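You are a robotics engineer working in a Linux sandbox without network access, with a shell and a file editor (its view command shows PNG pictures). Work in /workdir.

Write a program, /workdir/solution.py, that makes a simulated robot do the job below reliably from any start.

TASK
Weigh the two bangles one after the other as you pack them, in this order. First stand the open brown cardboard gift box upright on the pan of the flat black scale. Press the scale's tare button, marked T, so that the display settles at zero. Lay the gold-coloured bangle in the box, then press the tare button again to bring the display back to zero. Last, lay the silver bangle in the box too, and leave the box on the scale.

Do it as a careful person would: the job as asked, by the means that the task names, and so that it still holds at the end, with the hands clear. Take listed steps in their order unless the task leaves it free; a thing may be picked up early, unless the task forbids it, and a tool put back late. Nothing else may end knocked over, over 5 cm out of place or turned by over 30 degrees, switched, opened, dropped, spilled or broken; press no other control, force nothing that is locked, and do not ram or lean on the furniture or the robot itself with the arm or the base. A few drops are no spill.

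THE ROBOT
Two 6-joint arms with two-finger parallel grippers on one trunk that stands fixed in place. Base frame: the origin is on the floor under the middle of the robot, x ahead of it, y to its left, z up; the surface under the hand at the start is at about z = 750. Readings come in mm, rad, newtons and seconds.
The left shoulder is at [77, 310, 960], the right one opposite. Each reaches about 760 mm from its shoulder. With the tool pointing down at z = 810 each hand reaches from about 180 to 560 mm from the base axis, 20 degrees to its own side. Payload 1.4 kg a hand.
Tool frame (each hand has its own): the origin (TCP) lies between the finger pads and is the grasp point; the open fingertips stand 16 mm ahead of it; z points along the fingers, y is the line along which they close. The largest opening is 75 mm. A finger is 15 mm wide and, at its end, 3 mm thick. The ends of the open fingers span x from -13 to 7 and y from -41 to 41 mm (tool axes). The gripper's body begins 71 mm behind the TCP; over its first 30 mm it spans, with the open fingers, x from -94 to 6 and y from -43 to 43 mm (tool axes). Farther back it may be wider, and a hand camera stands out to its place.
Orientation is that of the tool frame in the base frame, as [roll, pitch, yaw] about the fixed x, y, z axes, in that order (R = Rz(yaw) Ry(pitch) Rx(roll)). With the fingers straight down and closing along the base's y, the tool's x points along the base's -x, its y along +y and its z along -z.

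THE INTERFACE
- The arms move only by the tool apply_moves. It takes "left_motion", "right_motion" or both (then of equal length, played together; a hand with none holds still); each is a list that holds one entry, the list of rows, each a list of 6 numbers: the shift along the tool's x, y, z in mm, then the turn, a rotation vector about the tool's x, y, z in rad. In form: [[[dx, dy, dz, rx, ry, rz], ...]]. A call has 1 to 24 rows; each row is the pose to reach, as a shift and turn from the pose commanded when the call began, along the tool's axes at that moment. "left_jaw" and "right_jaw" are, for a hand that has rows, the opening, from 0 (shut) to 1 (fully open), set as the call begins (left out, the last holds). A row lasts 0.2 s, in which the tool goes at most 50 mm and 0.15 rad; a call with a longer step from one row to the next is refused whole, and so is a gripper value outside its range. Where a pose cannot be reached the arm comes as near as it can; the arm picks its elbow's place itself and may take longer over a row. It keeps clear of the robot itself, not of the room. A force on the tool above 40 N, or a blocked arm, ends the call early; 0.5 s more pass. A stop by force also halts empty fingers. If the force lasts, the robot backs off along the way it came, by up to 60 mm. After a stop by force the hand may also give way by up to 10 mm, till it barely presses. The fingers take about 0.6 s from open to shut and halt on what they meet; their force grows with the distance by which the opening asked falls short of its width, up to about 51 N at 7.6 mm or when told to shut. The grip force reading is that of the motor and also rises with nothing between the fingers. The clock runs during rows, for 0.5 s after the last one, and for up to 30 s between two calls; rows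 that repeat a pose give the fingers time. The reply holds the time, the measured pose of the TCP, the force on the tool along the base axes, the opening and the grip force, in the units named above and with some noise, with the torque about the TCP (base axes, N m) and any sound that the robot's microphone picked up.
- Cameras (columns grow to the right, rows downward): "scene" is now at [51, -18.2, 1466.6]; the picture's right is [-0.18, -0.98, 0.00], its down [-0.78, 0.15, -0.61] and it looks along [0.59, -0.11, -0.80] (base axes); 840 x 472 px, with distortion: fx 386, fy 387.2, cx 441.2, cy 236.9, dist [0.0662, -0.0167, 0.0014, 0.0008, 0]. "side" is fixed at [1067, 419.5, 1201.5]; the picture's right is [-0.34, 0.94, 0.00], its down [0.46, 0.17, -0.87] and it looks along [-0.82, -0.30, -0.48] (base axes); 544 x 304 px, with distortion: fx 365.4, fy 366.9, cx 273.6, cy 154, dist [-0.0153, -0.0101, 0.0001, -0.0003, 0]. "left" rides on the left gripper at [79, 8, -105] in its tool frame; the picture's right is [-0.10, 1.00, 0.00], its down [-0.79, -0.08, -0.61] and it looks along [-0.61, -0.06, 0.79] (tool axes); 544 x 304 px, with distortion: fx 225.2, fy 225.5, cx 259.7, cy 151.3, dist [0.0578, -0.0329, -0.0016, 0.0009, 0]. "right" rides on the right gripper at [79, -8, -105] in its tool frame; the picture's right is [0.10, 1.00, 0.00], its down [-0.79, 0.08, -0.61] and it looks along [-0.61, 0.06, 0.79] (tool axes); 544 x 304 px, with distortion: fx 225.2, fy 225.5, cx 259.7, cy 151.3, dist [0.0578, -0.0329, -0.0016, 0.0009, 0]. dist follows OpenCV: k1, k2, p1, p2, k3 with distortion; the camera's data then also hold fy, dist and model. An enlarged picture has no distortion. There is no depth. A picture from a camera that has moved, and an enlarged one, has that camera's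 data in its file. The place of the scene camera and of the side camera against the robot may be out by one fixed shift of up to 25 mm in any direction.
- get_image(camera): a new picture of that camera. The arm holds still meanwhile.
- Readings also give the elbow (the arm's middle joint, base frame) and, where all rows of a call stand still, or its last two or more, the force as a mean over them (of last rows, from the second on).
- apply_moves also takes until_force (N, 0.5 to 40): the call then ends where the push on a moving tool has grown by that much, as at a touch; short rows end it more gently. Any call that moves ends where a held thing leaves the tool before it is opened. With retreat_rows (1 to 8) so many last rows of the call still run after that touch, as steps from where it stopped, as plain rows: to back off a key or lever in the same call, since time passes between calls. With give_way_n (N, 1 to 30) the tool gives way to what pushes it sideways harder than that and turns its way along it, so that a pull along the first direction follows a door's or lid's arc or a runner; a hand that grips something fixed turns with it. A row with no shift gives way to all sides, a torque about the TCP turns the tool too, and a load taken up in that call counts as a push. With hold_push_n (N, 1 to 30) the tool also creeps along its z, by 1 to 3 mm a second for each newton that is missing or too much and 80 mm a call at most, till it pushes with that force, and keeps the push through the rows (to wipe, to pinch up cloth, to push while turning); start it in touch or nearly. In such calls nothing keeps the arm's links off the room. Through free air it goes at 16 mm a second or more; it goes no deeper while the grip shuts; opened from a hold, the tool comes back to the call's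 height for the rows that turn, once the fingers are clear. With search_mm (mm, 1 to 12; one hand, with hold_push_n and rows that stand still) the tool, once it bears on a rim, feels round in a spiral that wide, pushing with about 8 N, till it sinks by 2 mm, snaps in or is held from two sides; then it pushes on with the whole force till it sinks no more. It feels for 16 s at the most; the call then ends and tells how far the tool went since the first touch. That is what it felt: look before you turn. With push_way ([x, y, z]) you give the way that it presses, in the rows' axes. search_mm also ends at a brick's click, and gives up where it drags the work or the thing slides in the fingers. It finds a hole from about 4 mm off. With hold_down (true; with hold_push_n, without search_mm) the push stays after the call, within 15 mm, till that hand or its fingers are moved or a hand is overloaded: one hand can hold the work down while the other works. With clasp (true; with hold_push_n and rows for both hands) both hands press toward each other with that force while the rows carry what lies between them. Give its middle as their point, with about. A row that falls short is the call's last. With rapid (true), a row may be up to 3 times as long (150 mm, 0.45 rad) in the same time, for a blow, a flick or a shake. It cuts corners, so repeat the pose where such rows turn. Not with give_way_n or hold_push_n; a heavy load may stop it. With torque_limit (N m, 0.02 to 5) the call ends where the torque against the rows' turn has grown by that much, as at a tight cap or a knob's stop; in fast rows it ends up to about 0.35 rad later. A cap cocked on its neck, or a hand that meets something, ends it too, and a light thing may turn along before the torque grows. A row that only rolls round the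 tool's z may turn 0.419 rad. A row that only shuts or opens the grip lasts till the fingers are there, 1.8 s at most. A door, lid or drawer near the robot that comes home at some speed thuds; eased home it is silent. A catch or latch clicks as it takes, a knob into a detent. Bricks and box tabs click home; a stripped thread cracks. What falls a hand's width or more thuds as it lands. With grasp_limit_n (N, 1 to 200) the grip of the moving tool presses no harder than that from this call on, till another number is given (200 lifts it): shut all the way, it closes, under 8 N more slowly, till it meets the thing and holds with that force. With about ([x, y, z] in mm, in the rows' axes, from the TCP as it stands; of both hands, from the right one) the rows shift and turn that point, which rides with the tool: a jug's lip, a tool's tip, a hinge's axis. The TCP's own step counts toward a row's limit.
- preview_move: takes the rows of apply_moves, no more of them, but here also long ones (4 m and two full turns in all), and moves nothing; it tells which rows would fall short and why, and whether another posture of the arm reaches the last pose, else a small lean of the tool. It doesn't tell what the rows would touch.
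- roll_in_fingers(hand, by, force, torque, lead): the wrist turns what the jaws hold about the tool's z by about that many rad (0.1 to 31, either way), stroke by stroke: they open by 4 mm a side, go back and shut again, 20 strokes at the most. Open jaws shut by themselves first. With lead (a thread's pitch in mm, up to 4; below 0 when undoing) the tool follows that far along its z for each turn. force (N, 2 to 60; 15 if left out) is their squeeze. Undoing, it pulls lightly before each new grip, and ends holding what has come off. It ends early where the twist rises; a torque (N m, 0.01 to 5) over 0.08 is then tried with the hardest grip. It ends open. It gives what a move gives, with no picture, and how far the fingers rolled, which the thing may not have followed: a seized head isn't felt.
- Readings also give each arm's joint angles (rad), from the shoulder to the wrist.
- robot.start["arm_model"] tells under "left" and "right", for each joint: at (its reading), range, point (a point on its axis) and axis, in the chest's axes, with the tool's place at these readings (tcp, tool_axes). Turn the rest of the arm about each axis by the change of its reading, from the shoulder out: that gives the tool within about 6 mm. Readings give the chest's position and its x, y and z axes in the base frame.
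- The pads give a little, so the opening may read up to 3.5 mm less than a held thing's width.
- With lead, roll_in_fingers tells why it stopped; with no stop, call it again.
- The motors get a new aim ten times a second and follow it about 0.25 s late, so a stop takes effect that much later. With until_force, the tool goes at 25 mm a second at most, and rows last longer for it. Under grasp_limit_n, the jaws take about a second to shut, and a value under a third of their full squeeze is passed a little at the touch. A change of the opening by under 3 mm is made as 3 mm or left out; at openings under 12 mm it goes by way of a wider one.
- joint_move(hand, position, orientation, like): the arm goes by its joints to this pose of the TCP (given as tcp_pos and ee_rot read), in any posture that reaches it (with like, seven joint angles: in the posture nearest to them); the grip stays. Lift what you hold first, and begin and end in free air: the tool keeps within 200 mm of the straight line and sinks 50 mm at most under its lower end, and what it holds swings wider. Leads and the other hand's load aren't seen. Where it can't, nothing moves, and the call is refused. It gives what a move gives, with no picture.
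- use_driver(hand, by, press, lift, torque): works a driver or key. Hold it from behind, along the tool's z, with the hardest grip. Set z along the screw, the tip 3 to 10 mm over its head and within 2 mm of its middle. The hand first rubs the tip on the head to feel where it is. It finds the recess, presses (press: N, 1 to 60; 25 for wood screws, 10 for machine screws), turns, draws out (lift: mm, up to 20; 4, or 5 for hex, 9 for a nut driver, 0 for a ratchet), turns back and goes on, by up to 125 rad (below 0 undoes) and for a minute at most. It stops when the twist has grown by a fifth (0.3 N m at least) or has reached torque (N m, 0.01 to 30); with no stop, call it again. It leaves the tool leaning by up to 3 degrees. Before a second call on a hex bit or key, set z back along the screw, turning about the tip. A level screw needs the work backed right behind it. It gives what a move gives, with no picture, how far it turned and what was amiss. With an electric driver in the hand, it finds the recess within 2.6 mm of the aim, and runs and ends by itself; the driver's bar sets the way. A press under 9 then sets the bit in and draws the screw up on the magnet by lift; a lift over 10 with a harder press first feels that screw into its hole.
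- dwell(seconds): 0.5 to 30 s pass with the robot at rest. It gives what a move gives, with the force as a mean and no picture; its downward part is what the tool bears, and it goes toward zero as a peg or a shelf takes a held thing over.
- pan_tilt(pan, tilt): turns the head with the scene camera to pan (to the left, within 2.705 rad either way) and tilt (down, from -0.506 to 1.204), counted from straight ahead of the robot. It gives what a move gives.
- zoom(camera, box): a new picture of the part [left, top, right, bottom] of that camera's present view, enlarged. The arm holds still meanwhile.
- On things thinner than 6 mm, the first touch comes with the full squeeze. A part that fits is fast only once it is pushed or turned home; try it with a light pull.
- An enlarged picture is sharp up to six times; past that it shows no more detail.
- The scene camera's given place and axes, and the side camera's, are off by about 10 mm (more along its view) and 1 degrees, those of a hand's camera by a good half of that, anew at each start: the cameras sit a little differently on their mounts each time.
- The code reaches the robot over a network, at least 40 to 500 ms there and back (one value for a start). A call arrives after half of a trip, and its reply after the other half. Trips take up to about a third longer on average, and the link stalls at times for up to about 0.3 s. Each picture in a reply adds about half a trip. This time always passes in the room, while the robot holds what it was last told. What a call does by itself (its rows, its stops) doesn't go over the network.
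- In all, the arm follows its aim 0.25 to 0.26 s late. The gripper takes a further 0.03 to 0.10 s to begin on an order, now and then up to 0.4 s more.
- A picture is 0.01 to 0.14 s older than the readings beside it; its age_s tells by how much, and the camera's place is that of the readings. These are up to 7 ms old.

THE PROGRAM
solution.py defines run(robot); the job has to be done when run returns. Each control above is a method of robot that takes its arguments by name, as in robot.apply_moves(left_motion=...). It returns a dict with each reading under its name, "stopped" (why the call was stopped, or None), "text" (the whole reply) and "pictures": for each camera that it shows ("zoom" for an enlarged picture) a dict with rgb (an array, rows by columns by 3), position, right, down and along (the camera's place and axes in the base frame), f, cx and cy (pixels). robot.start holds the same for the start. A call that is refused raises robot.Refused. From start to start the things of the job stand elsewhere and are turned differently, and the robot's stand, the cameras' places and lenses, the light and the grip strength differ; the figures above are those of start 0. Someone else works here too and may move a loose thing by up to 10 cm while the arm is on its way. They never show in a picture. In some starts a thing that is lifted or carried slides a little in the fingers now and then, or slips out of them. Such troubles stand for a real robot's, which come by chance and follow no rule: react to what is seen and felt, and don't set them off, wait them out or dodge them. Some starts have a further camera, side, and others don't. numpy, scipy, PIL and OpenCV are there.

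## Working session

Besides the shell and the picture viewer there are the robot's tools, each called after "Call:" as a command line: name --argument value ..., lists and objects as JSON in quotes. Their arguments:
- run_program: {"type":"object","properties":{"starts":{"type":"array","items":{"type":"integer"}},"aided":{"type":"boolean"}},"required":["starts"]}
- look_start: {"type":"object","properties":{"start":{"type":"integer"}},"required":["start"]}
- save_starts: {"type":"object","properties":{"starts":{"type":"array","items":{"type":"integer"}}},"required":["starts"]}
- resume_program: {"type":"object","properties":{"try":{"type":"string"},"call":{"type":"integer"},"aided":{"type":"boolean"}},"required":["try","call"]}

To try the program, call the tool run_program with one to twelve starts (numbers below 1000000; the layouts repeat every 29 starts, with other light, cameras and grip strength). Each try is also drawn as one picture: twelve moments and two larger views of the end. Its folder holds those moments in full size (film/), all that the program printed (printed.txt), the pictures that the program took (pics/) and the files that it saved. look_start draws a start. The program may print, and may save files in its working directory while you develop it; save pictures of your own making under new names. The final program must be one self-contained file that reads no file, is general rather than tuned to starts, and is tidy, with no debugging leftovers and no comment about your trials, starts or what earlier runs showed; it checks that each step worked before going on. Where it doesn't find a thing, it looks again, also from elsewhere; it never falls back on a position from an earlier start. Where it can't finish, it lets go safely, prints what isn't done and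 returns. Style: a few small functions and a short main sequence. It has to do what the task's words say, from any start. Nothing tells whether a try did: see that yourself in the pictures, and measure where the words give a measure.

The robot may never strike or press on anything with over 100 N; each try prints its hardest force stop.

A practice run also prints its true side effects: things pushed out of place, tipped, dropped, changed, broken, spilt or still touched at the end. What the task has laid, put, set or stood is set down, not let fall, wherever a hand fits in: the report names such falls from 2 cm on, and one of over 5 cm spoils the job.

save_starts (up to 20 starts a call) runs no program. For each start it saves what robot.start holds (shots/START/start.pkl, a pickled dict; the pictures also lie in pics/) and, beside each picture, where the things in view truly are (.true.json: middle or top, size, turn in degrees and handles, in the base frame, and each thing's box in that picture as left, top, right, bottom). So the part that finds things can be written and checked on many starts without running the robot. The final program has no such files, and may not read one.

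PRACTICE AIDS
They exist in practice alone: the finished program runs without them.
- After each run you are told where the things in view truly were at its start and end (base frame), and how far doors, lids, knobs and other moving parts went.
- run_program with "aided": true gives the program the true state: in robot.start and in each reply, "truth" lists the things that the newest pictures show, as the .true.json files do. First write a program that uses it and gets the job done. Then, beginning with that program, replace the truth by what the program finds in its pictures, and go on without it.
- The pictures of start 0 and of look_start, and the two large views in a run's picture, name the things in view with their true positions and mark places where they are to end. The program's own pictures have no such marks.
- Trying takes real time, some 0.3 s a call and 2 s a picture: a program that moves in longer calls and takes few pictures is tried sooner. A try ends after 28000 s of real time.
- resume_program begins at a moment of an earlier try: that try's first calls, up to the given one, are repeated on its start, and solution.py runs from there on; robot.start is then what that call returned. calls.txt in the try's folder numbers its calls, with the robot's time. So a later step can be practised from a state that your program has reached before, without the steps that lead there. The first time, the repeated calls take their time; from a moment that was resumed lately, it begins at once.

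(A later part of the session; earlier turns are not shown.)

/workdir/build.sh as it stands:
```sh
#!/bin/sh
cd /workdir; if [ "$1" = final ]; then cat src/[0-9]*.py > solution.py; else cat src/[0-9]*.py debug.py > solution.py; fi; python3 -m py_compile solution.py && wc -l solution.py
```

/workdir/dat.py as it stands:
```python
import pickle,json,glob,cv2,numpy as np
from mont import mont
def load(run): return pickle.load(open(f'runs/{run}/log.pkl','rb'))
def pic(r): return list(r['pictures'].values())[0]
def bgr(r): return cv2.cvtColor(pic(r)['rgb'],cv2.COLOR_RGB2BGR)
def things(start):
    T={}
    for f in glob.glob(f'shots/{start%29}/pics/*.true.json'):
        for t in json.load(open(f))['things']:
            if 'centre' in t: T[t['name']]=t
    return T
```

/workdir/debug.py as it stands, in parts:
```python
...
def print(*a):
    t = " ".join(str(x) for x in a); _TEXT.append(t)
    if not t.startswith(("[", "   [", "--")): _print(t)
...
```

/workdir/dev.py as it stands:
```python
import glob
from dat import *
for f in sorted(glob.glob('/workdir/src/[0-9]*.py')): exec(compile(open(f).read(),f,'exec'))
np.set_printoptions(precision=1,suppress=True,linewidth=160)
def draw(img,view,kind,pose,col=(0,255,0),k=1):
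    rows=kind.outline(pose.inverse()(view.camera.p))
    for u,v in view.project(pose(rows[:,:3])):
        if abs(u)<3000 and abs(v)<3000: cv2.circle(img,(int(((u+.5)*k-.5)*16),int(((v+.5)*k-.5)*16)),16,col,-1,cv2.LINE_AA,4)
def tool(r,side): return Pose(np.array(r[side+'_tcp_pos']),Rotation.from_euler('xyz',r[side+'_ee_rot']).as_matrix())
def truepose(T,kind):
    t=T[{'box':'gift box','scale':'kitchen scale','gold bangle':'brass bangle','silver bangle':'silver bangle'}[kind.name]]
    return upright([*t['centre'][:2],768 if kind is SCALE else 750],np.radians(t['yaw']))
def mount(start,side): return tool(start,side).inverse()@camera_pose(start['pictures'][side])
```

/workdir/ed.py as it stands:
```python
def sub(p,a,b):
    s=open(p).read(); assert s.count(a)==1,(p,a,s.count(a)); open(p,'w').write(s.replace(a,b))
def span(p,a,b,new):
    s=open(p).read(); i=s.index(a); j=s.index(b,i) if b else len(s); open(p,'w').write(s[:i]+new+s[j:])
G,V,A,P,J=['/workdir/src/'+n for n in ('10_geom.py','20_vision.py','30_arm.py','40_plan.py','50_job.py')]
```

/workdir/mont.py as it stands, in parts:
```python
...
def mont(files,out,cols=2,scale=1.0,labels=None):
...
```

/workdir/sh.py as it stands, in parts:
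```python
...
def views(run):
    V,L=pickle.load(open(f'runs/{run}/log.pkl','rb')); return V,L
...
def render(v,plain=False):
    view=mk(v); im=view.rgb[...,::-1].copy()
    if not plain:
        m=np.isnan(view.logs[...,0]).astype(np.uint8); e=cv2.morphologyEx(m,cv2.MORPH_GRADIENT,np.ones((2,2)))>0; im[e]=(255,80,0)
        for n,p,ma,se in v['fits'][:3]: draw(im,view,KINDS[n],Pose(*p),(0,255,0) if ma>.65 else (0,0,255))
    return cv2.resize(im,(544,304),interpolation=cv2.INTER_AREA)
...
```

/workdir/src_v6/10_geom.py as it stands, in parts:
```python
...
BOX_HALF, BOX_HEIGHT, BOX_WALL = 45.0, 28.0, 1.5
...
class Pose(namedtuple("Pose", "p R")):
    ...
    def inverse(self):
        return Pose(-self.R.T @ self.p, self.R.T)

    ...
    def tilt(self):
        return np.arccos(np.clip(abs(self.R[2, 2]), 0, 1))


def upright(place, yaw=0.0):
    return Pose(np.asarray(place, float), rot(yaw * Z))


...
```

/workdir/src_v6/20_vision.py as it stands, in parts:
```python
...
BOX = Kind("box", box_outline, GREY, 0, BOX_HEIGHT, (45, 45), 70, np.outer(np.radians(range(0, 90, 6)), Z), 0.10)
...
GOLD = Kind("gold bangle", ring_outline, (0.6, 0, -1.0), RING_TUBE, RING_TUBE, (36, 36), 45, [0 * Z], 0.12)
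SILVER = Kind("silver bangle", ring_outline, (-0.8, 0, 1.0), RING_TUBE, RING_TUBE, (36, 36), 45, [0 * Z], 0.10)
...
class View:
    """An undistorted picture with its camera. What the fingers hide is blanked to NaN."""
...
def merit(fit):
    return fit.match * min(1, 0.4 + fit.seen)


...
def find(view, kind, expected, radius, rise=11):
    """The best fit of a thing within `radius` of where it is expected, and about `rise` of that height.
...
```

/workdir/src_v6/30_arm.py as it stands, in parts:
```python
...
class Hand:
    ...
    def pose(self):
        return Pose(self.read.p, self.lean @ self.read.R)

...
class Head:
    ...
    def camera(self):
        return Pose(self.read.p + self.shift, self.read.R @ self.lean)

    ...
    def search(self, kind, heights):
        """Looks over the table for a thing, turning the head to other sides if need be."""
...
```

Call:
save_starts --starts '[245]'

```text
shots/245: start.pkl, pics/000_scene.true.json, pics/000_right.true.json, pics/000_left.true.json, pics/000_side.true.json
```

```bash
cd /workdir && cat > solution.py <<'E'
import numpy as np
def run(robot):
    s = robot.start
    print({k: v for k, v in s.items() if k.startswith(("left", "stopped", "heard", "clock"))})
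    r = robot.get_image(camera="left")
    for t in r.get("truth", []):
        if any(w in str(t.get("name")) for w in ("bangle", "box")): print(t)
E
```

```text
(no output)
```

Call:
resume_program --try "036_start245" --call 149 --aided true

```text
start 245: the program ran to its end; ended at 303 s after 1 calls; force stops 0; side effects: silver bangle is still touched; picture: runs/038_start245/film.png
truly, at the start (base frame, mm): gift box middle [617.0, 226.0, 764.0], turned 54.0 degrees; kitchen scale pan top [515.0, -20.0, 768.0], turned -135.0 degrees; kitchen scale tare button middle [402.0, 15.0, 769.0], slid to -0.0 (shut 0.0, open 2.0); brass bangle middle [298.0, -105.0, 752.0], turned -60.0 degrees; gift box top [617.0, 226.0, 751.0], turned 54.0 degrees; silver bangle middle [351.0, -267.0, 752.0], turned 105.0 degrees; kitchen scale middle [502.0, -7.0, 759.0], turned -135.0 degrees; pliers middle [559.0, -259.0, 758.0], turned -65.0 degrees; teaspoon middle [453.0, -382.0, 757.0], turned -50.0 degrees; ruler middle [544.0, -375.0, 751.0], turned -43.0 degrees
truly, at the end (base frame, mm): gift box middle [512.0, -24.0, 782.0], turned 65.0 degrees; kitchen scale pan top [515.0, -20.0, 768.0], turned -135.0 degrees; kitchen scale tare button middle [402.0, 15.0, 769.0], slid to -0.0 (shut 0.0, open 2.0); brass bangle middle [517.0, -24.0, 772.0], turned 50.0 degrees; gift box top [512.0, -24.0, 769.0], turned 65.0 degrees; silver bangle middle [346.0, -271.0, 779.0], turned 102.0 degrees; teaspoon middle [453.0, -382.0, 757.0], turned -50.0 degrees; pliers middle [559.0, -259.0, 758.0], turned -65.0 degrees; ruler middle [544.0, -375.0, 751.0], turned -43.0 degrees; kitchen scale middle [502.0, -7.0, 759.0], turned -135.0 degrees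; empty bead tray middle [586.0, -580.0, 755.0], turned -73.0 degrees; empty bead tray middle [666.0, -550.0, 755.0], turned -125.0 degrees; sorting dish middle [728.0, -431.0, 766.0], turned -135.0 degrees
truly, parts that move: kitchen scale tare button slides from 0 (shut) to 2 (open) mm: -0 at the start, -0 to 1.5 on the way, -0 at the end; bead organiser lid turns from 0 (shut) to 110 (open) degrees: -0 at the start, -0 to -0 on the way, -0 at the end; top right bead cabinet drawer slides from 0 (shut) to 125 (open) mm: 0 at the start, 0 to 0 on the way, 0 at the end; top third bead cabinet drawer slides from 0 (shut) to 125 (open) mm: 0 at the start, 0 to 0 on the way, 0 at the end; middle third bead cabinet drawer slides from 0 (shut) to 125 (open) mm: 0 at the start, 0 to 0 on the way, 0 at the end; bottom third bead cabinet drawer slides from 0 (shut) to 125 (open) mm: 0 at the start, 0 to 0 on the way, 0 at the end; top second bead cabinet drawer slides from 0 (shut) to 125 (open) mm: 0 at the start, 0 to 0 on the way, 0 at the end
{'stopped': None, 'clock': 301.6, 'left_tcp_pos': [12.1, 679.2, 998.4], 'left_ee_rot': [-3.072, 0.127, -1.432], 'left_force': [-0.2, 2.9, 0.7], 'left_moment': [-0.03, 0.02, 0.02], 'left_width': 74.6, 'left_grasp_force': 0.1, 'left_joint angles': [-1.726, 0.508, 0.0, 1.098, 1.408, 1.499, -0.016], 'left_elbow': [36.7, 446.9, 1191.1]}
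{'name': 'gift box', 'centre': [512.0, -24.0, 782.0], 'size': [90.0, 90.0, 28.0], 'yaw': 65.0, 'tilt': 0, 'foot_top_z': [768.0, 796.0]}
{'name': 'brass bangle', 'centre': [517.0, -24.0, 772.0], 'size': [74.0, 74.0, 7.0], 'yaw': 50.0, 'tilt': 0, 'foot_top_z': [768.0, 776.0]}
{'name': 'gift box', 'top': [512.0, -24.0, 769.0], 'size': [84.0, 84.0], 'yaw': 65.0}
{'name': 'silver bangle', 'centre': [346.0, -271.0, 779.0], 'size': [74.0, 74.0, 7.0], 'yaw': 102.0, 'tilt': 1, 'foot_top_z': [775.0, 783.0]}
```

Call:
resume_program --try "036_start245" --call 151 --aided true

```text
start 245: the program ran to its end; ended at 308 s after 1 calls; force stops 0; side effects: silver bangle is still touched; picture: runs/039_start245/film.png
truly, at the start (base frame, mm): gift box middle [617.0, 226.0, 764.0], turned 54.0 degrees; kitchen scale pan top [515.0, -20.0, 768.0], turned -135.0 degrees; kitchen scale tare button middle [402.0, 15.0, 769.0], slid to -0.0 (shut 0.0, open 2.0); brass bangle middle [298.0, -105.0, 752.0], turned -60.0 degrees; gift box top [617.0, 226.0, 751.0], turned 54.0 degrees; silver bangle middle [351.0, -267.0, 752.0], turned 105.0 degrees; kitchen scale middle [502.0, -7.0, 759.0], turned -135.0 degrees; pliers middle [559.0, -259.0, 758.0], turned -65.0 degrees; teaspoon middle [453.0, -382.0, 757.0], turned -50.0 degrees; ruler middle [544.0, -375.0, 751.0], turned -43.0 degrees
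truly, at the end (base frame, mm): gift box middle [512.0, -24.0, 782.0], turned 65.0 degrees; kitchen scale pan top [515.0, -20.0, 768.0], turned -135.0 degrees; kitchen scale tare button middle [402.0, 15.0, 769.0], slid to -0.0 (shut 0.0, open 2.0); brass bangle middle [517.0, -24.0, 772.0], turned 50.0 degrees; gift box top [512.0, -24.0, 769.0], turned 65.0 degrees; silver bangle middle [515.0, -25.0, 812.0], turned 126.0 degrees; kitchen scale middle [502.0, -7.0, 759.0], turned -135.0 degrees; pliers middle [559.0, -259.0, 758.0], turned -65.0 degrees; ruler middle [544.0, -375.0, 751.0], turned -43.0 degrees; teaspoon middle [453.0, -382.0, 757.0], turned -50.0 degrees; bead organiser lid middle [808.0, -267.0, 777.0], turned to -0.0 degrees (shut 0.0, open 110.0); bead organiser box middle [808.0, -267.0, 764.0], turned -134.0 degrees
truly, parts that move: kitchen scale tare button slides from 0 (shut) to 2 (open) mm: -0 at the start, -0 to -0 on the way, -0 at the end; bead organiser lid turns from 0 (shut) to 110 (open) degrees: -0 at the start, -0 to -0 on the way, -0 at the end
{'stopped': None, 'clock': 307.4, 'left_tcp_pos': [12.0, 679.2, 998.6], 'left_ee_rot': [-3.072, 0.127, -1.432], 'left_force': [-0.2, 2.5, 0.5], 'left_moment': [-0.02, 0.02, 0.02], 'left_width': 74.6, 'left_grasp_force': 0.1, 'left_joint angles': [-1.726, 0.508, 0.0, 1.098, 1.41, 1.499, -0.016], 'left_elbow': [36.7, 446.9, 1191.1]}
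{'name': 'gift box', 'centre': [512.0, -24.0, 782.0], 'size': [90.0, 90.0, 28.0], 'yaw': 65.0, 'tilt': 0, 'foot_top_z': [768.0, 796.0]}
{'name': 'brass bangle', 'centre': [517.0, -24.0, 772.0], 'size': [74.0, 74.0, 7.0], 'yaw': 50.0, 'tilt': 0, 'foot_top_z': [768.0, 776.0]}
{'name': 'gift box', 'top': [512.0, -24.0, 769.0], 'size': [84.0, 84.0], 'yaw': 65.0}
{'name': 'silver bangle', 'centre': [515.0, -25.0, 812.0], 'size': [74.0, 74.0, 7.0], 'yaw': 126.0, 'tilt': 2, 'foot_top_z': [807.0, 817.0]}
{'name': 'bead organiser box', 'centre': [808.0, -267.0, 764.0], 'size': [100.0, 175.0, 22.0], 'yaw': -134.0, 'tilt': 0, 'foot_top_z': [753.0, 775.0]}
```

Call:
resume_program --try "036_start245" --call 182 --aided true

```text
start 245: the program ran to its end; ended at 384 s after 1 calls; force stops 0; side effects: gift box is still touched; picture: runs/040_start245/film.png
truly, at the start (base frame, mm): gift box middle [617.0, 226.0, 764.0], turned 54.0 degrees; kitchen scale pan top [515.0, -20.0, 768.0], turned -135.0 degrees; kitchen scale tare button middle [402.0, 15.0, 769.0], slid to -0.0 (shut 0.0, open 2.0); brass bangle middle [298.0, -105.0, 752.0], turned -60.0 degrees; gift box top [617.0, 226.0, 751.0], turned 54.0 degrees; silver bangle middle [351.0, -267.0, 752.0], turned 105.0 degrees; kitchen scale middle [502.0, -7.0, 759.0], turned -135.0 degrees; pliers middle [559.0, -259.0, 758.0], turned -65.0 degrees; teaspoon middle [453.0, -382.0, 757.0], turned -50.0 degrees; ruler middle [544.0, -375.0, 751.0], turned -43.0 degrees
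truly, at the end (base frame, mm): gift box middle [507.0, -57.0, 782.0], turned 80.0 degrees; kitchen scale pan top [515.0, -20.0, 768.0], turned -135.0 degrees; kitchen scale tare button middle [402.0, 15.0, 769.0], slid to -0.0 (shut 0.0, open 2.0); brass bangle middle [512.0, -56.0, 772.0], turned 66.0 degrees; gift box top [507.0, -57.0, 769.0], turned 80.0 degrees; silver bangle middle [348.0, -270.0, 752.0], turned 101.0 degrees; kitchen scale middle [502.0, -7.0, 759.0], turned -135.0 degrees; pliers middle [559.0, -259.0, 758.0], turned -65.0 degrees; ruler middle [544.0, -375.0, 751.0], turned -43.0 degrees; teaspoon middle [453.0, -382.0, 757.0], turned -50.0 degrees; bead organiser lid middle [808.0, -267.0, 777.0], turned to -0.0 degrees (shut 0.0, open 110.0); bead organiser box middle [808.0, -267.0, 764.0], turned -134.0 degrees
truly, parts that move: kitchen scale tare button slides from 0 (shut) to 2 (open) mm: -0 at the start, -0 to -0 on the way, -0 at the end; bead organiser lid turns from 0 (shut) to 110 (open) degrees: -0 at the start, -0 to -0 on the way, -0 at the end
{'stopped': None, 'clock': 382.9, 'left_tcp_pos': [475.4, -11.2, 816.3], 'left_ee_rot': [3.024, 0.021, 1.179], 'left_force': [-6.8, 8.0, 3.1], 'left_moment': [-0.08, 0.02, -0.07], 'left_width': 0.0, 'left_grasp_force': 0.1, 'left_joint angles': [0.73, 1.08, 0.0, 0.846, 1.098, 1.59, -1.232], 'left_elbow': [247.7, 131.9, 1085.1], "left joints allow a turn about the tool's z of": [0.698, -0.698]}
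{'name': 'gift box', 'centre': [507.0, -57.0, 782.0], 'size': [90.0, 90.0, 28.0], 'yaw': 80.0, 'tilt': 0, 'foot_top_z': [768.0, 796.0]}
{'name': 'brass bangle', 'centre': [512.0, -56.0, 772.0], 'size': [74.0, 74.0, 7.0], 'yaw': 66.0, 'tilt': 0, 'foot_top_z': [768.0, 776.0]}
{'name': 'gift box', 'top': [507.0, -57.0, 769.0], 'size': [84.0, 84.0], 'yaw': 80.0}
{'name': 'silver bangle', 'centre': [348.0, -270.0, 752.0], 'size': [74.0, 74.0, 7.0], 'yaw': 101.0, 'tilt': 0, 'foot_top_z': [749.0, 756.0]}
{'name': 'bead organiser box', 'centre': [808.0, -267.0, 764.0], 'size': [100.0, 175.0, 22.0], 'yaw': -134.0, 'tilt': 0, 'foot_top_z': [753.0, 775.0]}
```

```bash
cd /workdir && ./build.sh final && python3 - <<'E'
import glob,re,numpy as np
n=0;fb=[]
ins=[]
for f in sorted(glob.glob('runs/*/debug.txt')):
    if int(f.split('/')[1][:3])<12: continue
    kind=None; prev=None
    for l in open(f):
        if l.startswith('-- transfer'): kind=l.split()[2]
        m=re.search(r'\[(\d+)\] held shift \[(.*?)\] turn \[(.*?)\]',l)
        if m and kind!='box':
            n+=1
            s=np.array(m[2].split(),float);t=np.array(m[3].split(),float)
            if np.abs(t).max()==0 and np.abs(s).max()==0: fb.append((f.split('/')[1],kind,m[1]))
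        if 'inside Hand' in l: ins.append((f.split('/')[1],l.strip()))
print(n,len(fb),fb)
for k in ('gold','silver'):
    rows=[]
    for r,l in ins:
        m=re.search(r'Hand '+k+r' bangle (\w+) m(\S+) \[(.*?)\] tilt (\S+)',l)
        if m: rows.append((m[1]=='True',float(m[2]),*map(float,m[3].split()),float(m[4])))
    rows=np.array(rows); ok=rows[rows[:,0]>0]
    print(k,len(rows),len(ok)); np.set_printoptions(precision=2,suppress=True)
    print(np.percentile(ok[:,1:],[0,5,50,95,100],axis=0))
E
ls runs | awk -F_ '{print $1}' | uniq -c | tr '\n' ' '; ls runs/*/log.pkl | awk -F'[/_]' '{print $2}' | uniq -c | tr '\n' ' '; nproc; cat sh.py
```

```text
1091 solution.py
215 11 [('012_start117', 'gold', '87'), ('012_start126', 'gold', '84'), ('015_start118', 'gold', '142'), ('015_start118', 'gold', '145'), ('015_start118', 'gold', '148'), ('015_start120', 'silver', '222'), ('015_start120', 'silver', '225'), ('015_start120', 'silver', '228'), ('015_start148', 'gold', '138'), ('035_start258', 'gold', '131'), ('035_start258', 'gold', '134')]
gold 22 22
[[ 0.63 -4.8  -7.6  -2.5   0.2 ]
 [ 0.65 -3.36 -6.7   0.32  0.51]
 [ 0.74  1.4  -2.8   3.8   2.6 ]
 [ 0.81  4.99  6.   12.48  5.36]
 [ 0.81  6.6   7.   13.7   5.8 ]]
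silver 25 24
[[ 0.93 -9.3  -7.9   2.6   0.7 ]
 [ 0.97 -6.55 -5.92  2.9   0.92]
 [ 1.    2.8  -1.05  4.85  1.75]
 [ 1.    6.51  5.4   6.25  6.9 ]
 [ 1.    9.    7.2   6.3   7.5 ]]
      1 003       1 004       6 005       2 006       4 007       2 008       1 009       6 010      12 011      12 012      12 013       6 014       8 015      12 016      12 017       2 018       1 019       1 020       1 021       1 022       1 024       1 025       1 026       1 027       1 028       4 029      12 030       1 031       1 032       4 033       1 035      12 036       1 038       1 039       1 040       1 004       6 005       2 006       4 007       2 008       6 010      12 011      12 012      12 013       6 014       8 015       2 018       1 024       1 025       1 026       1 027       1 028       4 029       4 033       1 035 2
import sys
from dev import *
KINDS={k.name:k for k in (BOX,SCALE,GOLD,SILVER,FINGERS)}
def views(run):
    V,L=pickle.load(open(f'runs/{run}/log.pkl','rb')); return V,L
def mk(v):
    pic=dict(v['pic']); pic['rgb']=cv2.imdecode(v['png'],1); view=View(pic,Pose(*v['camera']))
    view.logs[cv2.imdecode(v['mask'],0)>0]=np.nan; view.rgb=pic['rgb']; return view
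def render(v,plain=False):
    view=mk(v); im=view.rgb[...,::-1].copy()
    if not plain:
        m=np.isnan(view.logs[...,0]).astype(np.uint8); e=cv2.morphologyEx(m,cv2.MORPH_GRADIENT,np.ones((2,2)))>0; im[e]=(255,80,0)
        for n,p,ma,se in v['fits'][:3]: draw(im,view,KINDS[n],Pose(*p),(0,255,0) if ma>.65 else (0,0,255))
    return cv2.resize(im,(544,304),interpolation=cv2.INTER_AREA)
if __name__=='__main__':
    run=sys.argv[1]; V,L=views(run); plain='plain' in sys.argv
    calls=[int(a) for a in sys.argv[2:] if a.isdigit()]
    S=[v for v in V if not calls or v['call'] in calls]
    mont([render(v,plain) for v in S],'v/s.png',cols=3,labels=[f"{v['call']} "+' '.join(f'{f[2]:.2f}' for f in v['fits'][:2]) for v in S])
```

```bash
cd /workdir && cat dev.py | head -40; cat > t_fb.py <<'E'
from sh import *
S=[('012_start117', 87), ('012_start126', 84), ('015_start118', 142), ('015_start118', 145), ('015_start118', 148), ('015_start120', 222), ('015_start120', 225), ('015_start120', 228), ('015_start148', 138), ('035_start258', 131), ('035_start258', 134)]
ims=[];lab=[]
for r,c in S:
    V,L=views(r); v=[v for v in V if v['call']==c][0]
    ims.append(render(v)); lab.append(f"{r} {c} "+' '.join(f'{f[2]:.2f}' for f in v['fits']))
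mont(ims,'v/s.png',cols=3,labels=lab)
E
python3 t_fb.py
```

```text
import glob
from dat import *
for f in sorted(glob.glob('/workdir/src/[0-9]*.py')): exec(compile(open(f).read(),f,'exec'))
np.set_printoptions(precision=1,suppress=True,linewidth=160)
def draw(img,view,kind,pose,col=(0,255,0),k=1):
    rows=kind.outline(pose.inverse()(view.camera.p))
    for u,v in view.project(pose(rows[:,:3])):
        if abs(u)<3000 and abs(v)<3000: cv2.circle(img,(int(((u+.5)*k-.5)*16),int(((v+.5)*k-.5)*16)),16,col,-1,cv2.LINE_AA,4)
def tool(r,side): return Pose(np.array(r[side+'_tcp_pos']),Rotation.from_euler('xyz',r[side+'_ee_rot']).as_matrix())
def truepose(T,kind):
    t=T[{'box':'gift box','scale':'kitchen scale','gold bangle':'brass bangle','silver bangle':'silver bangle'}[kind.name]]
    return upright([*t['centre'][:2],768 if kind is SCALE else 750],np.radians(t['yaw']))
def mount(start,side): return tool(start,side).inverse()@camera_pose(start['pictures'][side])
```

View /workdir/v/s.png

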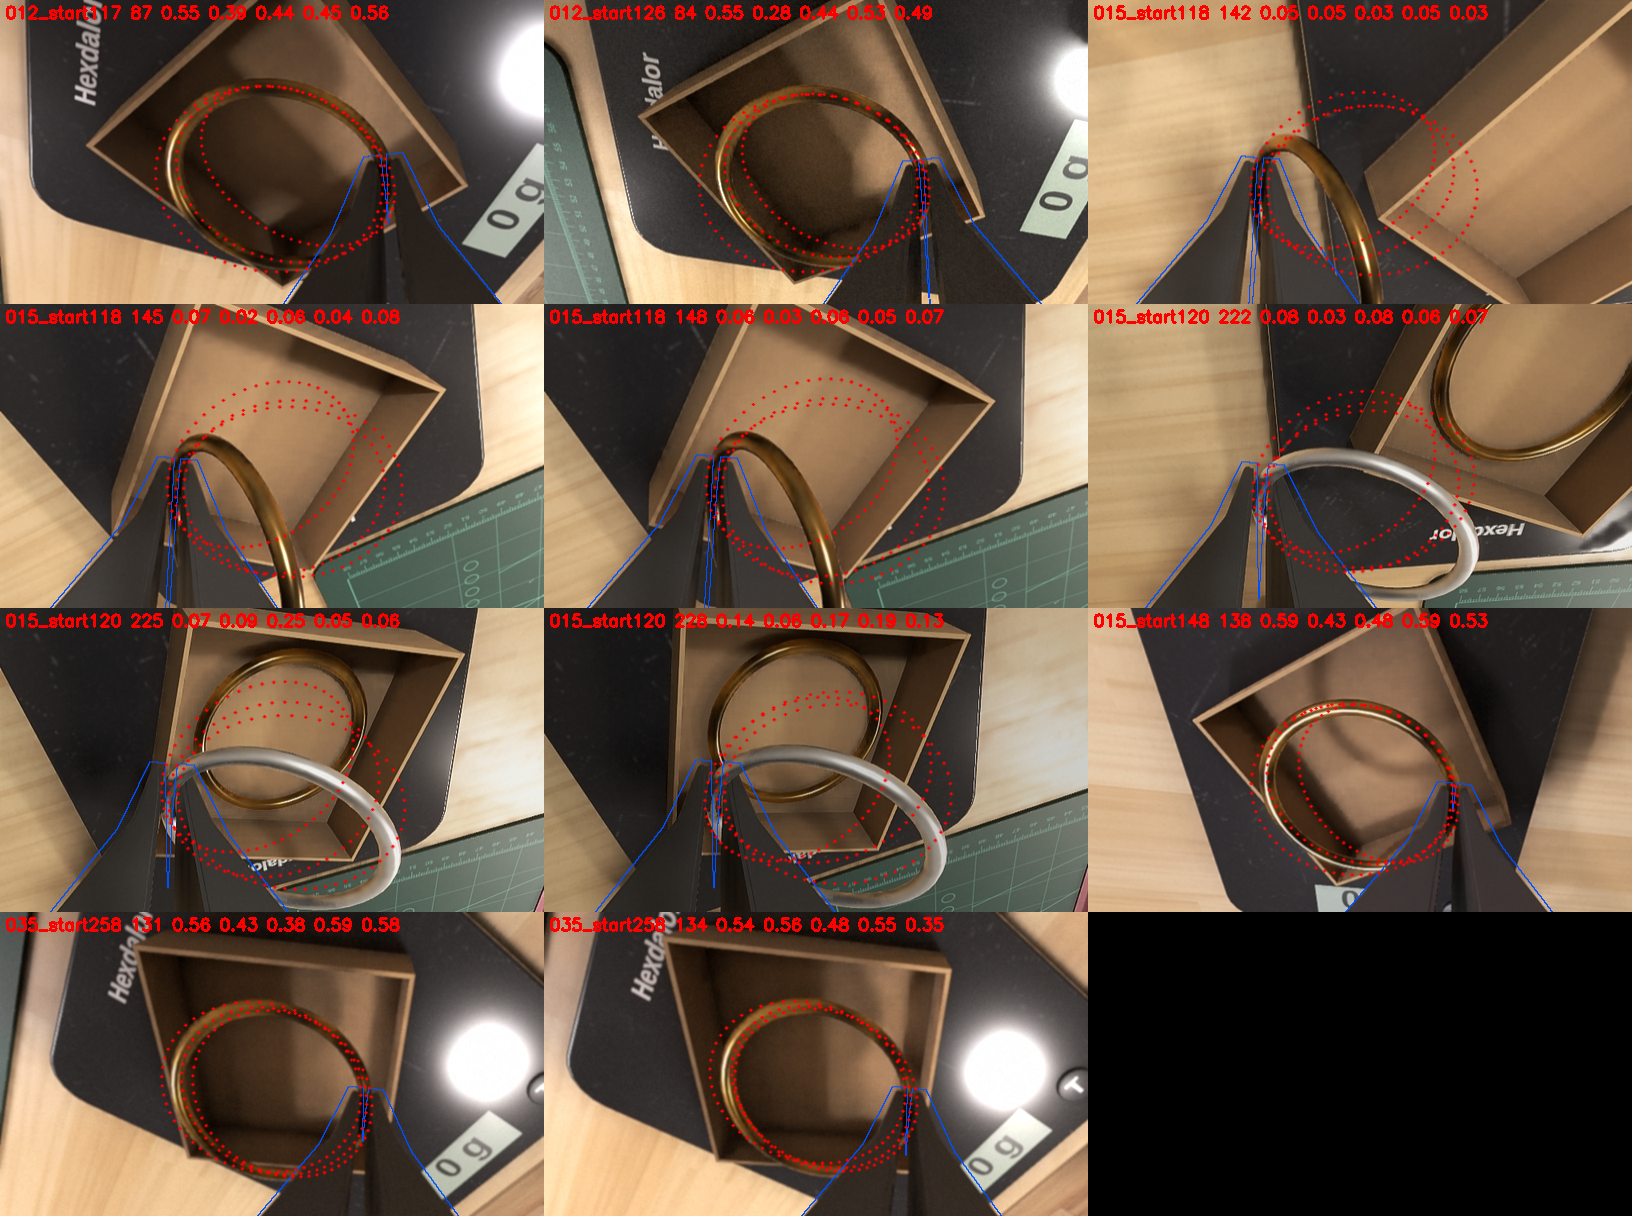

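```bash
cd /workdir && cat > t_in.py <<'E'
# head's view of the bangles in the box, from the final-build runs
from dev import *
import json,sys
from multiprocessing import Pool
def load(p):
    pic=json.load(open(p[:-3]+'json')); pic['rgb']=cv2.imread(p)[...,::-1].copy()
    return pic
def boxin(view):
    d=view.camera.R[:,2]; c=view.camera.p+d*(796-view.camera.p[2])/d[2]
    return find(view,BOX,upright(c-28*Z),30,rise=31)
def one(run):
    calls=[l.split()[3] for l in open(run+'/calls.txt') if l.split() and l.split()[0].isdigit()]
    pics=sorted(glob.glob(run+'/pics/*_zoom.png')); z=[i for i,c in enumerate(calls) if c=='zoom']
    head=[(i,p) for i,p in zip(z,pics) if json.load(open(p[:-3]+'json'))['position'][2]>1300]
    d=[i for i,c in enumerate(calls) if c=='dwell'][-1]
    after=[p for i,p in head if i>d]
    out=[]
    for kind,p in ((GOLD,after[5]),(SILVER,head[-1][1]),(GOLD,head[-1][1])):
        view=View(load(p)); b=boxin(view)
        fit=find(view,kind,upright(b.pose(BOX_WALL*Z)),20); i=b.pose.inverse()@fit.pose
        out.append((b.match,merit(fit),*i.p,np.degrees(i.tilt())))
    return run,out
if __name__=='__main__':
    runs=sorted(sum([glob.glob(f'runs/{n}_start*') for n in ('016','017','030','036')],[]))
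    np.set_printoptions(precision=2,suppress=True,linewidth=200)
    with Pool(2) as P:
        for run,out in P.imap(one,runs): print(run[5:],*[np.array(o) for o in out],flush=True)
E
time python3 t_in.py
```

```text
016_start203 [-1.   0.   0.   0.   1.5  0. ] [  0.57   0.03 -11.93  -4.83   1.61   0.24] [  0.57   0.06 -13.41  11.38   1.57   0.35]
016_start205 [-1.   0.   0.   0.   1.5  0. ] [  0.2    0.18 -46.8  -26.93   2.17   4.83] [  0.2    0.09   6.28 -21.99  -6.79   4.72]
016_start207 [-1.   0.   0.   0.   1.5  0. ] [  0.42   0.15  -7.07 -20.59   2.47   2.8 ] [  0.42   0.12 -16.58 -24.28   4.45   3.26]
016_start209 [-1.   0.   0.   0.   1.5  0. ] [ 0.44  0.04  2.12 27.37 11.47  0.56] [  0.44   0.07 -23.71  -7.39   1.42   0.56]
016_start211 [-1.   0.   0.   0.   1.5  0. ] [  0.41   0.04 -18.81   0.29  12.04   0.6 ] [  0.41   0.05 -16.5    9.85   0.69   0.63]
016_start213 [-1.   0.   0.   0.   1.5  0. ] [ 0.39  0.04 13.63 -5.53 10.09  0.43] [ 0.39  0.06  1.03 -2.51  1.89  0.85]
016_start215 [-1.   0.   0.   0.   1.5  0. ] [ -0.99   0.02 -14.59 -13.35   1.36   0.07] [ -0.99   0.03  -5.64 -24.12  11.82   0.04]
016_start217 [-1.   0.   0.   0.   1.5  0. ] [  0.37   1.   -16.37 -35.44  -6.18   1.56] [ 0.37  0.15 -2.41 38.18 -1.47  1.26]
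016_start219 [ -0.04   0.42 -16.51 -15.46   2.21   0.12] [ 0.97  1.    6.83 -2.12  0.28  0.68] [ 0.97  0.61  1.77 -6.69  0.58  3.49]
016_start221 [-1.   0.   0.   0.   1.5  0. ] [  0.17   0.19 -16.47 -25.22   0.85   1.35] [ 0.17  0.04 -3.28 12.25 -7.96  1.05]
016_start223 [ -0.71   0.03 -34.16  -2.92   1.66   0.02] [-1.   0.   0.   0.   1.5  0. ] [-1.   0.   0.   0.   1.5  0. ]
016_start225 [ 0.19  0.06  1.61 10.97  0.96  0.82] [-1.   0.   0.   0.   1.5  0. ] [-1.   0.   0.   0.   1.5  0. ]
017_start204 [-1.   0.   0.   0.   1.5  0. ] [  0.33   1.   -15.41 -27.86  -4.55   3.34] [  0.33   0.5  -20.63 -30.45  -7.05   4.5 ]
017_start206 [-1.   0.   0.   0.   1.5  0. ] [  0.27   0.04 -32.48  16.31   1.39   1.23] [ 0.27  0.06 -7.42 21.2   1.18  1.21]
017_start208 [-0.3   0.    0.    0.    1.5   0.02] [  0.32   0.14 -19.19  -5.97   8.56   3.05] [ 0.32  0.14 -5.23  0.3  10.77  2.87]
017_start210 [-1.   0.   0.   0.   1.5  0. ] [  0.61   0.04 -12.64  -2.03   0.61   0.93] [ 0.61  0.06 -1.79 -8.24  2.35  0.54]
017_start212 [-1.   0.   0.   0.   1.5  0. ] [  0.39   0.04 -19.22  14.21   0.55   2.26] [  0.39   0.06 -14.83  14.73  11.43   1.76]
017_start214 [-1.   0.   0.   0.   1.5  0. ] [ 0.38  0.06 38.35 22.15  1.47  0.47] [  0.38   0.07 -20.21  -7.69   1.63   0.68]
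017_start224 [-1.   0.   0.   0.   1.5  0. ] [ 0.61  0.02 10.6  -1.68  1.01  1.07] [  0.61   0.06 -19.16  14.15   2.44   0.97]
017_start226 [-1.   0.   0.   0.   1.5  0. ] [-1.   0.   0.   0.   1.5  0. ] [-1.   0.   0.   0.   1.5  0. ]
017_start227 [-1.   0.   0.   0.   1.5  0. ] [  0.53   0.02 -11.08  -1.61   1.51   0.16] [  0.53   0.05 -13.87  10.76   2.05   0.15]
017_start228 [-1.   0.   0.   0.   1.5  0. ] [  0.34   0.99 -28.25 -17.83  12.83   0.88] [  0.34   0.56 -32.81 -20.23   9.07   5.  ]
017_start229 [-1.   0.   0.   0.   1.5  0. ] [ 0.52  0.04  0.84 28.78 11.56  0.71] [ 0.52  0.07 -2.08 -9.17  1.35  0.81]
017_start231 [-1.   0.   0.   0.   1.5  0. ] [-0.55  0.07  9.89 12.56  9.15  7.19] [-0.55  0.19 -7.45 -9.86 10.5   6.62]
030_start232 [-1.   0.   0.   0.   1.5  0. ] [ 0.35  0.05  8.06 20.1   1.46  1.17] [  0.35   0.08 -16.17  10.09   1.84   0.93]
030_start234 [-1.   0.   0.   0.   1.5  0. ] [ 0.4   0.04  7.5  23.16  0.98  0.35] [ 0.4   0.05 -7.06 14.43 12.55  0.58]
030_start236 [-1.   0.   0.   0.   1.5  0. ] [  0.33   0.08 -21.46   8.72   1.67   2.95] [  0.33   0.13 -27.62  -1.73   3.96   3.4 ]
030_start238 [-1.   0.   0.   0.   1.5  0. ] [ 0.33  0.05  7.83 26.49 11.8   0.27] [  0.33   0.07 -17.29 -11.48  -8.63   0.05]
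030_start240 [-1.   0.   0.   0.   1.5  0. ] [ 0.52  0.03 -1.9  19.38  0.91  1.29] [  0.52   0.06 -14.7    8.89   1.07   1.2 ]
030_start242 [-1.   0.   0.   0.   1.5  0. ] [  0.38   0.04  22.47 -12.58   2.2    0.19] [ 0.38  0.06 -2.78 -7.64  0.91  0.32]
030_start244 [-1.   0.   0.   0.   1.5  0. ] [  0.57   0.04 -13.05  25.46   1.61   0.55] [  0.57   0.09 -11.52  13.6    0.68   0.47]
030_start246 [-1.   0.   0.   0.   1.5  0. ] [  0.48   0.07   0.46 -25.86   0.93   3.15] [0.48 0.06 3.68 0.72 2.13 3.23]
030_start252 [ -0.75   0.02 -37.07 -19.36   1.28   0.04] [-1.   0.   0.   0.   1.5  0. ] [-1.   0.   0.   0.   1.5  0. ]
030_start254 [  0.15   0.06 -24.22 -23.62   0.66   1.46] [ 0.42  0.02 11.11 -6.41  2.06  0.63] [  0.42   0.18  23.1  -10.65   0.35   0.4 ]
030_start255 [-1.   0.   0.   0.   1.5  0. ] [ 0.3   0.18 -3.22 -8.32  2.84  1.68] [ 0.3   0.13 16.26 -3.81  1.37  1.87]
030_start258 [-1.   0.   0.   0.   1.5  0. ] [ 0.33  0.05 15.71 23.64  0.53  0.53] [  0.33   0.07 -28.19  -5.72   1.97   0.36]
036_start233 [ 0.5   0.08 -0.09 -2.47  2.25  1.64] [  0.41   0.04  -5.69 -20.25   3.47   1.33] [ 0.41  0.06  0.12 -2.59  2.37  1.36]
036_start235 [  0.35   0.07 -21.81  -9.68  11.36   1.11] [ 0.37  0.04 -0.53 15.25 -8.88  1.2 ] [  0.37   0.07 -32.5  -14.21   2.81   1.02]
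036_start237 [  0.4    0.1  -28.53   0.31  -1.09   3.55] [ 0.37  0.18 -5.84 -3.63 10.09  1.53] [ 0.37  0.12  8.71  1.24 11.17  0.71]
036_start239 [  0.29   0.08 -18.36 -10.48  -8.29   0.3 ] [ 0.31  0.05 11.36 20.15 -8.02  0.74] [  0.31   0.07 -22.9   -4.47  11.88   0.31]
036_start241 [  0.31   0.07 -21.05 -13.08   3.95   0.96] [ 0.32  0.08 21.37 38.3   1.7   0.33] [ 0.32  0.06 -0.71 -5.3   2.02  0.48]
036_start243 [  0.33   0.07 -16.11 -11.31  -1.05   1.92] [ 0.34  0.06 17.47 40.16  1.61  1.17] [  0.34   0.06 -24.86   6.82   1.3    1.65]
036_start245 [  0.33   0.08 -14.77  11.88   1.35   1.67] [ 0.33  0.05 20.47 18.26 -8.44  0.87] [ 0.33  0.06 -3.45 10.45  0.21  0.29]
036_start247 [  0.32   0.14 -12.28   7.71  -7.81   3.96] [ 0.34  0.05  9.34 22.33  1.19  0.78] [  0.34   0.07 -13.23  -8.18   2.2    1.25]
036_start248 [  0.3    0.04  20.43 -14.89   3.05   1.53] [  0.3    0.04 -30.07   3.28   1.32   1.95] [ 0.3   0.06  2.28 21.72  2.16  1.85]
036_start249 [  0.18   0.09   4.76 -32.52   3.31   2.56] [  0.22   0.08   0.86 -12.79   3.75   2.77] [  0.22   0.13 -31.25 -18.91  -1.16   2.7 ]
036_start250 [  0.28   0.11 -34.16  10.55   1.85   2.6 ] [  0.35   0.14  -4.99 -18.18   6.25   3.99] [ 0.35  0.12  7.   -4.87 11.19  1.51]
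036_start251 [  0.31   0.06 -21.85  -6.01  10.83   0.44] [  0.34   0.04 -17.67   4.36  11.04   0.76] [  0.34   0.06 -15.8    9.92   1.74   0.65]
real	3m56.427s
user	7m36.676s
sys	0m0.845s
```

```bash
cd /workdir && python3 - <<'E'
from ed import *
sub('t_in.py',"d=view.camera.R[:,2]; c=","h,w=view.logs.shape[:2]; d=view.camera.R@np.r_[(np.array([w/2,h/2])-view.centre)/view.f,1]; c=")
sub('t_in.py',"after=[p for i,p in head if i>d]","""groups=[]
    for i,p in head:
        if groups and 'apply_moves' not in calls[groups[-1][-1][0]:i]: groups[-1].append((i,p))
        else: groups.append([(i,p)])""")
sub('t_in.py',"after[5]","groups[-2][-2][1]")
sub('t_in.py',"find(view,BOX,upright(c-28*Z),30,rise=31)","find(view,BOX,upright(c-28*Z),40,rise=21)")
E
time python3 t_in.py
```

```text
016_start203 [0.96 0.62 0.66 3.67 8.   0.55] [ 0.94  1.   14.9   7.3  -2.59  1.78] [ 0.94  0.4  -6.11  1.18 12.69  1.35]
016_start205 [ 0.96  0.71 -0.82 -0.09  7.63  0.42] [ 0.95  1.    7.35  5.11 -1.84  0.6 ] [ 0.95  0.58  9.03  0.48 -8.55  5.89]
016_start207 [ 0.96  0.88 -4.76 -4.07  6.11  0.42] [0.95 0.98 4.44 2.33 3.03 2.03] [ 0.95  0.64  4.42 -4.16  2.96  7.96]
016_start209 [ 1.    0.88  0.7  -1.33  1.12  0.41] [ 0.99  1.    4.91 -4.82  1.47  0.03] [ 0.99  0.53  1.89 -0.35 -0.41  0.88]
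016_start211 [ 0.95  0.62  2.65 -2.24  2.17  0.98] [  0.95   0.95   2.95 -11.18  -1.04   1.24] [ 0.95  0.55 -2.72 -5.51  2.09  0.38]
016_start213 [ 0.95  0.75 -3.39  1.75  6.87  0.52] [ 0.96  0.95  9.35  5.99 -1.18  2.37] [ 0.96  0.5  -6.81 -3.12 16.17  9.35]
016_start215 [ 0.85  0.7  -4.57  2.56  1.69  0.48] [ 0.84  1.    5.19 -2.13  2.29  0.95] [ 0.84  0.49  0.46 -5.59 -1.87  1.72]
016_start217 [ 0.98  0.68 -4.65  1.05 12.85  1.54] [ 0.98  1.    7.34 -6.23  2.08  0.39] [0.98 0.6  1.36 0.58 4.62 6.44]
016_start219 [ 0.97  0.71 -6.37 -2.86 12.    1.43] [ 0.96  1.    6.38 -2.02  0.95  0.33] [ 0.96  0.62  1.08 -6.55  1.91  5.15]
016_start221 [ 0.63  0.72 -2.66  3.4   9.13  1.26] [ 0.83  0.77  5.58  4.23 14.84  2.8 ] [ 0.83  0.63 -0.48  7.76 13.23  8.25]
016_start223 [  0.97   0.7  -11.32  -4.58  11.07   0.89] [ 0.93  0.95  1.76  5.98 -2.58  0.4 ] [ 0.93  0.47 -3.62  1.98 -5.31  1.22]
016_start225 [ 0.85  0.62 -1.93  3.15 -0.02  0.88] [0.84 0.83 0.94 0.64 0.69 0.57] [ 0.84  0.48 -5.1  -2.05  3.19  5.77]
017_start204 [ 0.96  0.68 -7.72 -3.   11.46  1.05] [ 0.96  0.98  7.96 -5.7   1.01  0.42] [ 0.96  0.56  3.44 -9.88 -0.3   7.69]
017_start206 [ 0.98  0.67 -5.67  2.43 11.83  0.64] [ 0.98  1.   10.55  1.12 -2.22  0.61] [ 0.98  0.52  4.23 -3.28  1.14  1.55]
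017_start208 [0.96 0.6  5.55 1.3  9.56 0.58] [0.94 1.   7.08 2.31 1.91 0.2 ] [ 0.94  0.61  6.18 -2.53 -1.47  2.87]
017_start210 [ 0.96  0.73 -1.47  8.2   2.21  0.99] [ 0.96  0.95  7.02 -9.51 -3.76  8.01] [ 0.96  0.55 -0.7   6.46 -0.94  0.68]
017_start212 [0.96 0.61 3.78 1.18 4.57 1.41] [ 0.93  0.95  6.48 -9.22 -4.1   0.48] [ 0.93  0.58  0.52 -1.95  1.41  4.29]
017_start214 [ 0.96  0.81 -3.37  4.49  5.54  0.85] [ 0.96  1.    4.72 -4.87  0.49  0.61] [ 0.96  0.47 -0.15 -2.25 -3.55  1.93]
017_start224 [ 0.96  0.82 -3.72  0.04  7.42  0.23] [ 0.96  0.98  9.36  5.27 -1.64  2.79] [ 0.96  0.59  2.32 -2.17  3.2   4.45]
017_start226 [ 0.95  0.69  6.53 -0.61  8.74  0.31] [ 0.24  0.15 -4.06 -1.81  1.34  1.06] [  0.24   0.19  -5.34 -23.9   -7.62   2.09]
017_start227 [ 0.96  0.6   2.32 -2.67 -0.08  1.8 ] [ 0.95  1.   11.51  6.57 -3.37  0.87] [ 0.95  0.61  5.24  1.09 -1.42  5.13]
017_start228 [ 1.    0.72 -3.51 -1.1  10.28  0.96] [ 1.    1.    8.3  -1.25 -0.72  0.48] [ 1.    0.61  3.6  -6.42  0.51  2.75]
017_start229 [0.96 0.63 1.72 4.52 3.92 0.49] [ 0.95  1.    6.31 -4.69 -1.37  0.44] [ 0.95  0.47  0.08 -1.95  1.79  2.44]
017_start231 [ 0.9   0.73 -3.97 -2.58  9.75  0.64] [0.87 1.   9.46 0.68 2.59 0.37] [ 0.87  0.66  5.36 -4.73  1.11  5.31]
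030_start232 [ 0.96  0.64 -0.3   0.43  4.69  0.86] [ 0.94  1.    4.27 -9.02 -0.34  0.78] [ 0.94  0.65 -1.09 -6.01 -2.52  5.05]
030_start234 [ 0.96  0.74  2.9   1.58 11.1   0.49] [ 0.95  0.94  7.05  3.9  -1.92  1.45] [ 0.95  0.6   1.43 -1.55  1.46  2.57]
030_start236 [ 0.95  0.88 -5.09 -3.48  5.44  0.51] [ 0.94  0.89  6.    2.34 -1.73  3.25] [ 0.94  0.62  3.06 -4.54  2.39  8.26]
030_start238 [ 0.99  0.73 -1.18 -1.83  6.37  0.15] [ 0.98  1.    6.85  1.9  -2.46  1.28] [ 0.98  0.58  4.79 -3.46 -4.12  5.34]
030_start240 [ 0.97  0.57  4.98 -0.59  2.24  0.72] [0.95 0.88 5.41 2.94 0.02 1.17] [ 0.95  0.58  0.94 -2.29  1.82  2.81]
030_start242 [ 0.95  0.76 -4.01  0.48  5.2   0.23] [ 0.95  0.93  8.38  6.71 -4.04  1.95] [ 0.95  0.53 -3.12 -2.6   8.58  7.89]
030_start244 [ 0.87  0.72 -4.8   0.65  0.73  0.91] [ 0.87  1.    3.04 -0.1   1.08  0.55] [ 0.87  0.51 -7.68  3.46  7.7   4.9 ]
030_start246 [ 0.98  0.77 -1.5  -4.14  5.62  0.43] [ 0.99  1.    6.33 -0.28  2.21  0.33] [ 0.99  0.62  4.85 -5.75 -3.06  5.29]
030_start252 [ 0.95  0.65 -8.41 -0.89  8.88  0.27] [ 0.94  0.93  1.46  6.49 -3.16  0.35] [ 0.94  0.45 -7.49 -5.06 11.52  3.37]
030_start254 [ 0.99  0.65 -1.52  1.61  0.33  1.12] [ 0.98  0.83  2.35  3.38 -2.57  1.35] [ 0.98  0.57 -3.53  0.46  0.22  6.67]
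030_start255 [ 0.96  0.63  4.27  3.37 11.79  0.68] [ 0.93  0.95  2.18 -7.59 -0.1   0.54] [ 0.93  0.6  -3.01 -4.6  -0.72  2.77]
030_start258 [0.96 0.59 3.86 2.79 2.32 1.83] [ 0.94  1.    5.18 -6.58 -0.96  0.73] [ 0.94  0.51 -0.53 -2.81  1.94  1.78]
036_start233 [ 0.96  0.77 -0.45  6.15 12.23  1.32] [ 0.97  0.97  8.18 -2.01  0.19  0.98] [ 0.97  0.61  8.32 -7.15 -6.66  3.95]
036_start235 [ 0.96  0.64  3.59 -0.38  5.76  0.41] [ 0.95  1.    8.76  1.2  -1.4   0.7 ] [ 0.95  0.57  4.24 -3.99 -0.05  1.25]
036_start237 [ 0.96  0.7   4.75  2.28 12.78  1.33] [ 0.94  0.95 16.17  4.25 -3.19  0.56] [ 0.94  0.53 11.96 -2.29 -1.58  1.77]
036_start239 [ 0.97  0.81  2.47 -3.34  0.56  1.11] [ 0.97  0.98  8.62 -9.33 -0.09  1.15] [ 0.97  0.53  2.37 -4.1   0.25  0.54]
036_start241 [ 0.96  0.59  3.57 -2.53 -1.9   2.28] [0.95 0.98 5.86 3.55 1.91 0.69] [ 0.95  0.52  1.59 -1.85  3.18  1.29]
036_start243 [ 0.96  0.78 -4.34  3.17  2.56  0.75] [ 0.96  0.98  2.14 -7.77  1.43  0.46] [ 0.96  0.49 -3.2   7.25 10.17  2.52]
036_start245 [  0.91   0.37   0.94 -34.1    5.28   1.54] [  0.91   0.51   5.63 -10.3   -3.27   2.55] [ 0.91  0.48 -4.2   4.23  6.45  2.37]
036_start247 [ 0.95  0.79 -4.16 -2.11  7.54  0.47] [0.94 0.98 4.87 0.01 1.49 2.39] [ 0.94  0.67  4.46 -6.    1.76  8.83]
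036_start248 [0.79 0.6  0.57 5.33 4.71 2.76] [ 0.81  0.64 -9.78  0.49 26.39  3.54] [ 0.81  0.38 -9.33  5.34 19.23 10.76]
036_start249 [ 0.91  0.64 -4.35  2.49 11.08  0.5 ] [0.91 0.9  5.93 7.36 0.03 0.87] [0.91 0.48 0.62 1.27 4.43 1.95]
036_start250 [ 0.96  0.76 -2.82  2.18  9.9   1.45] [ 0.96  0.97 12.73  9.85 -3.6   8.64] [ 0.96  0.56 -5.27 -2.1  13.66  3.04]
036_start251 [ 0.96  0.63  4.41 -4.1  -1.03  1.02] [ 0.94  0.93 16.76  3.01 -3.69  0.87] [ 0.94  0.51 13.28 -3.13 -2.94  3.56]
real	1m53.206s
user	3m36.757s
sys	0m0.407s
```

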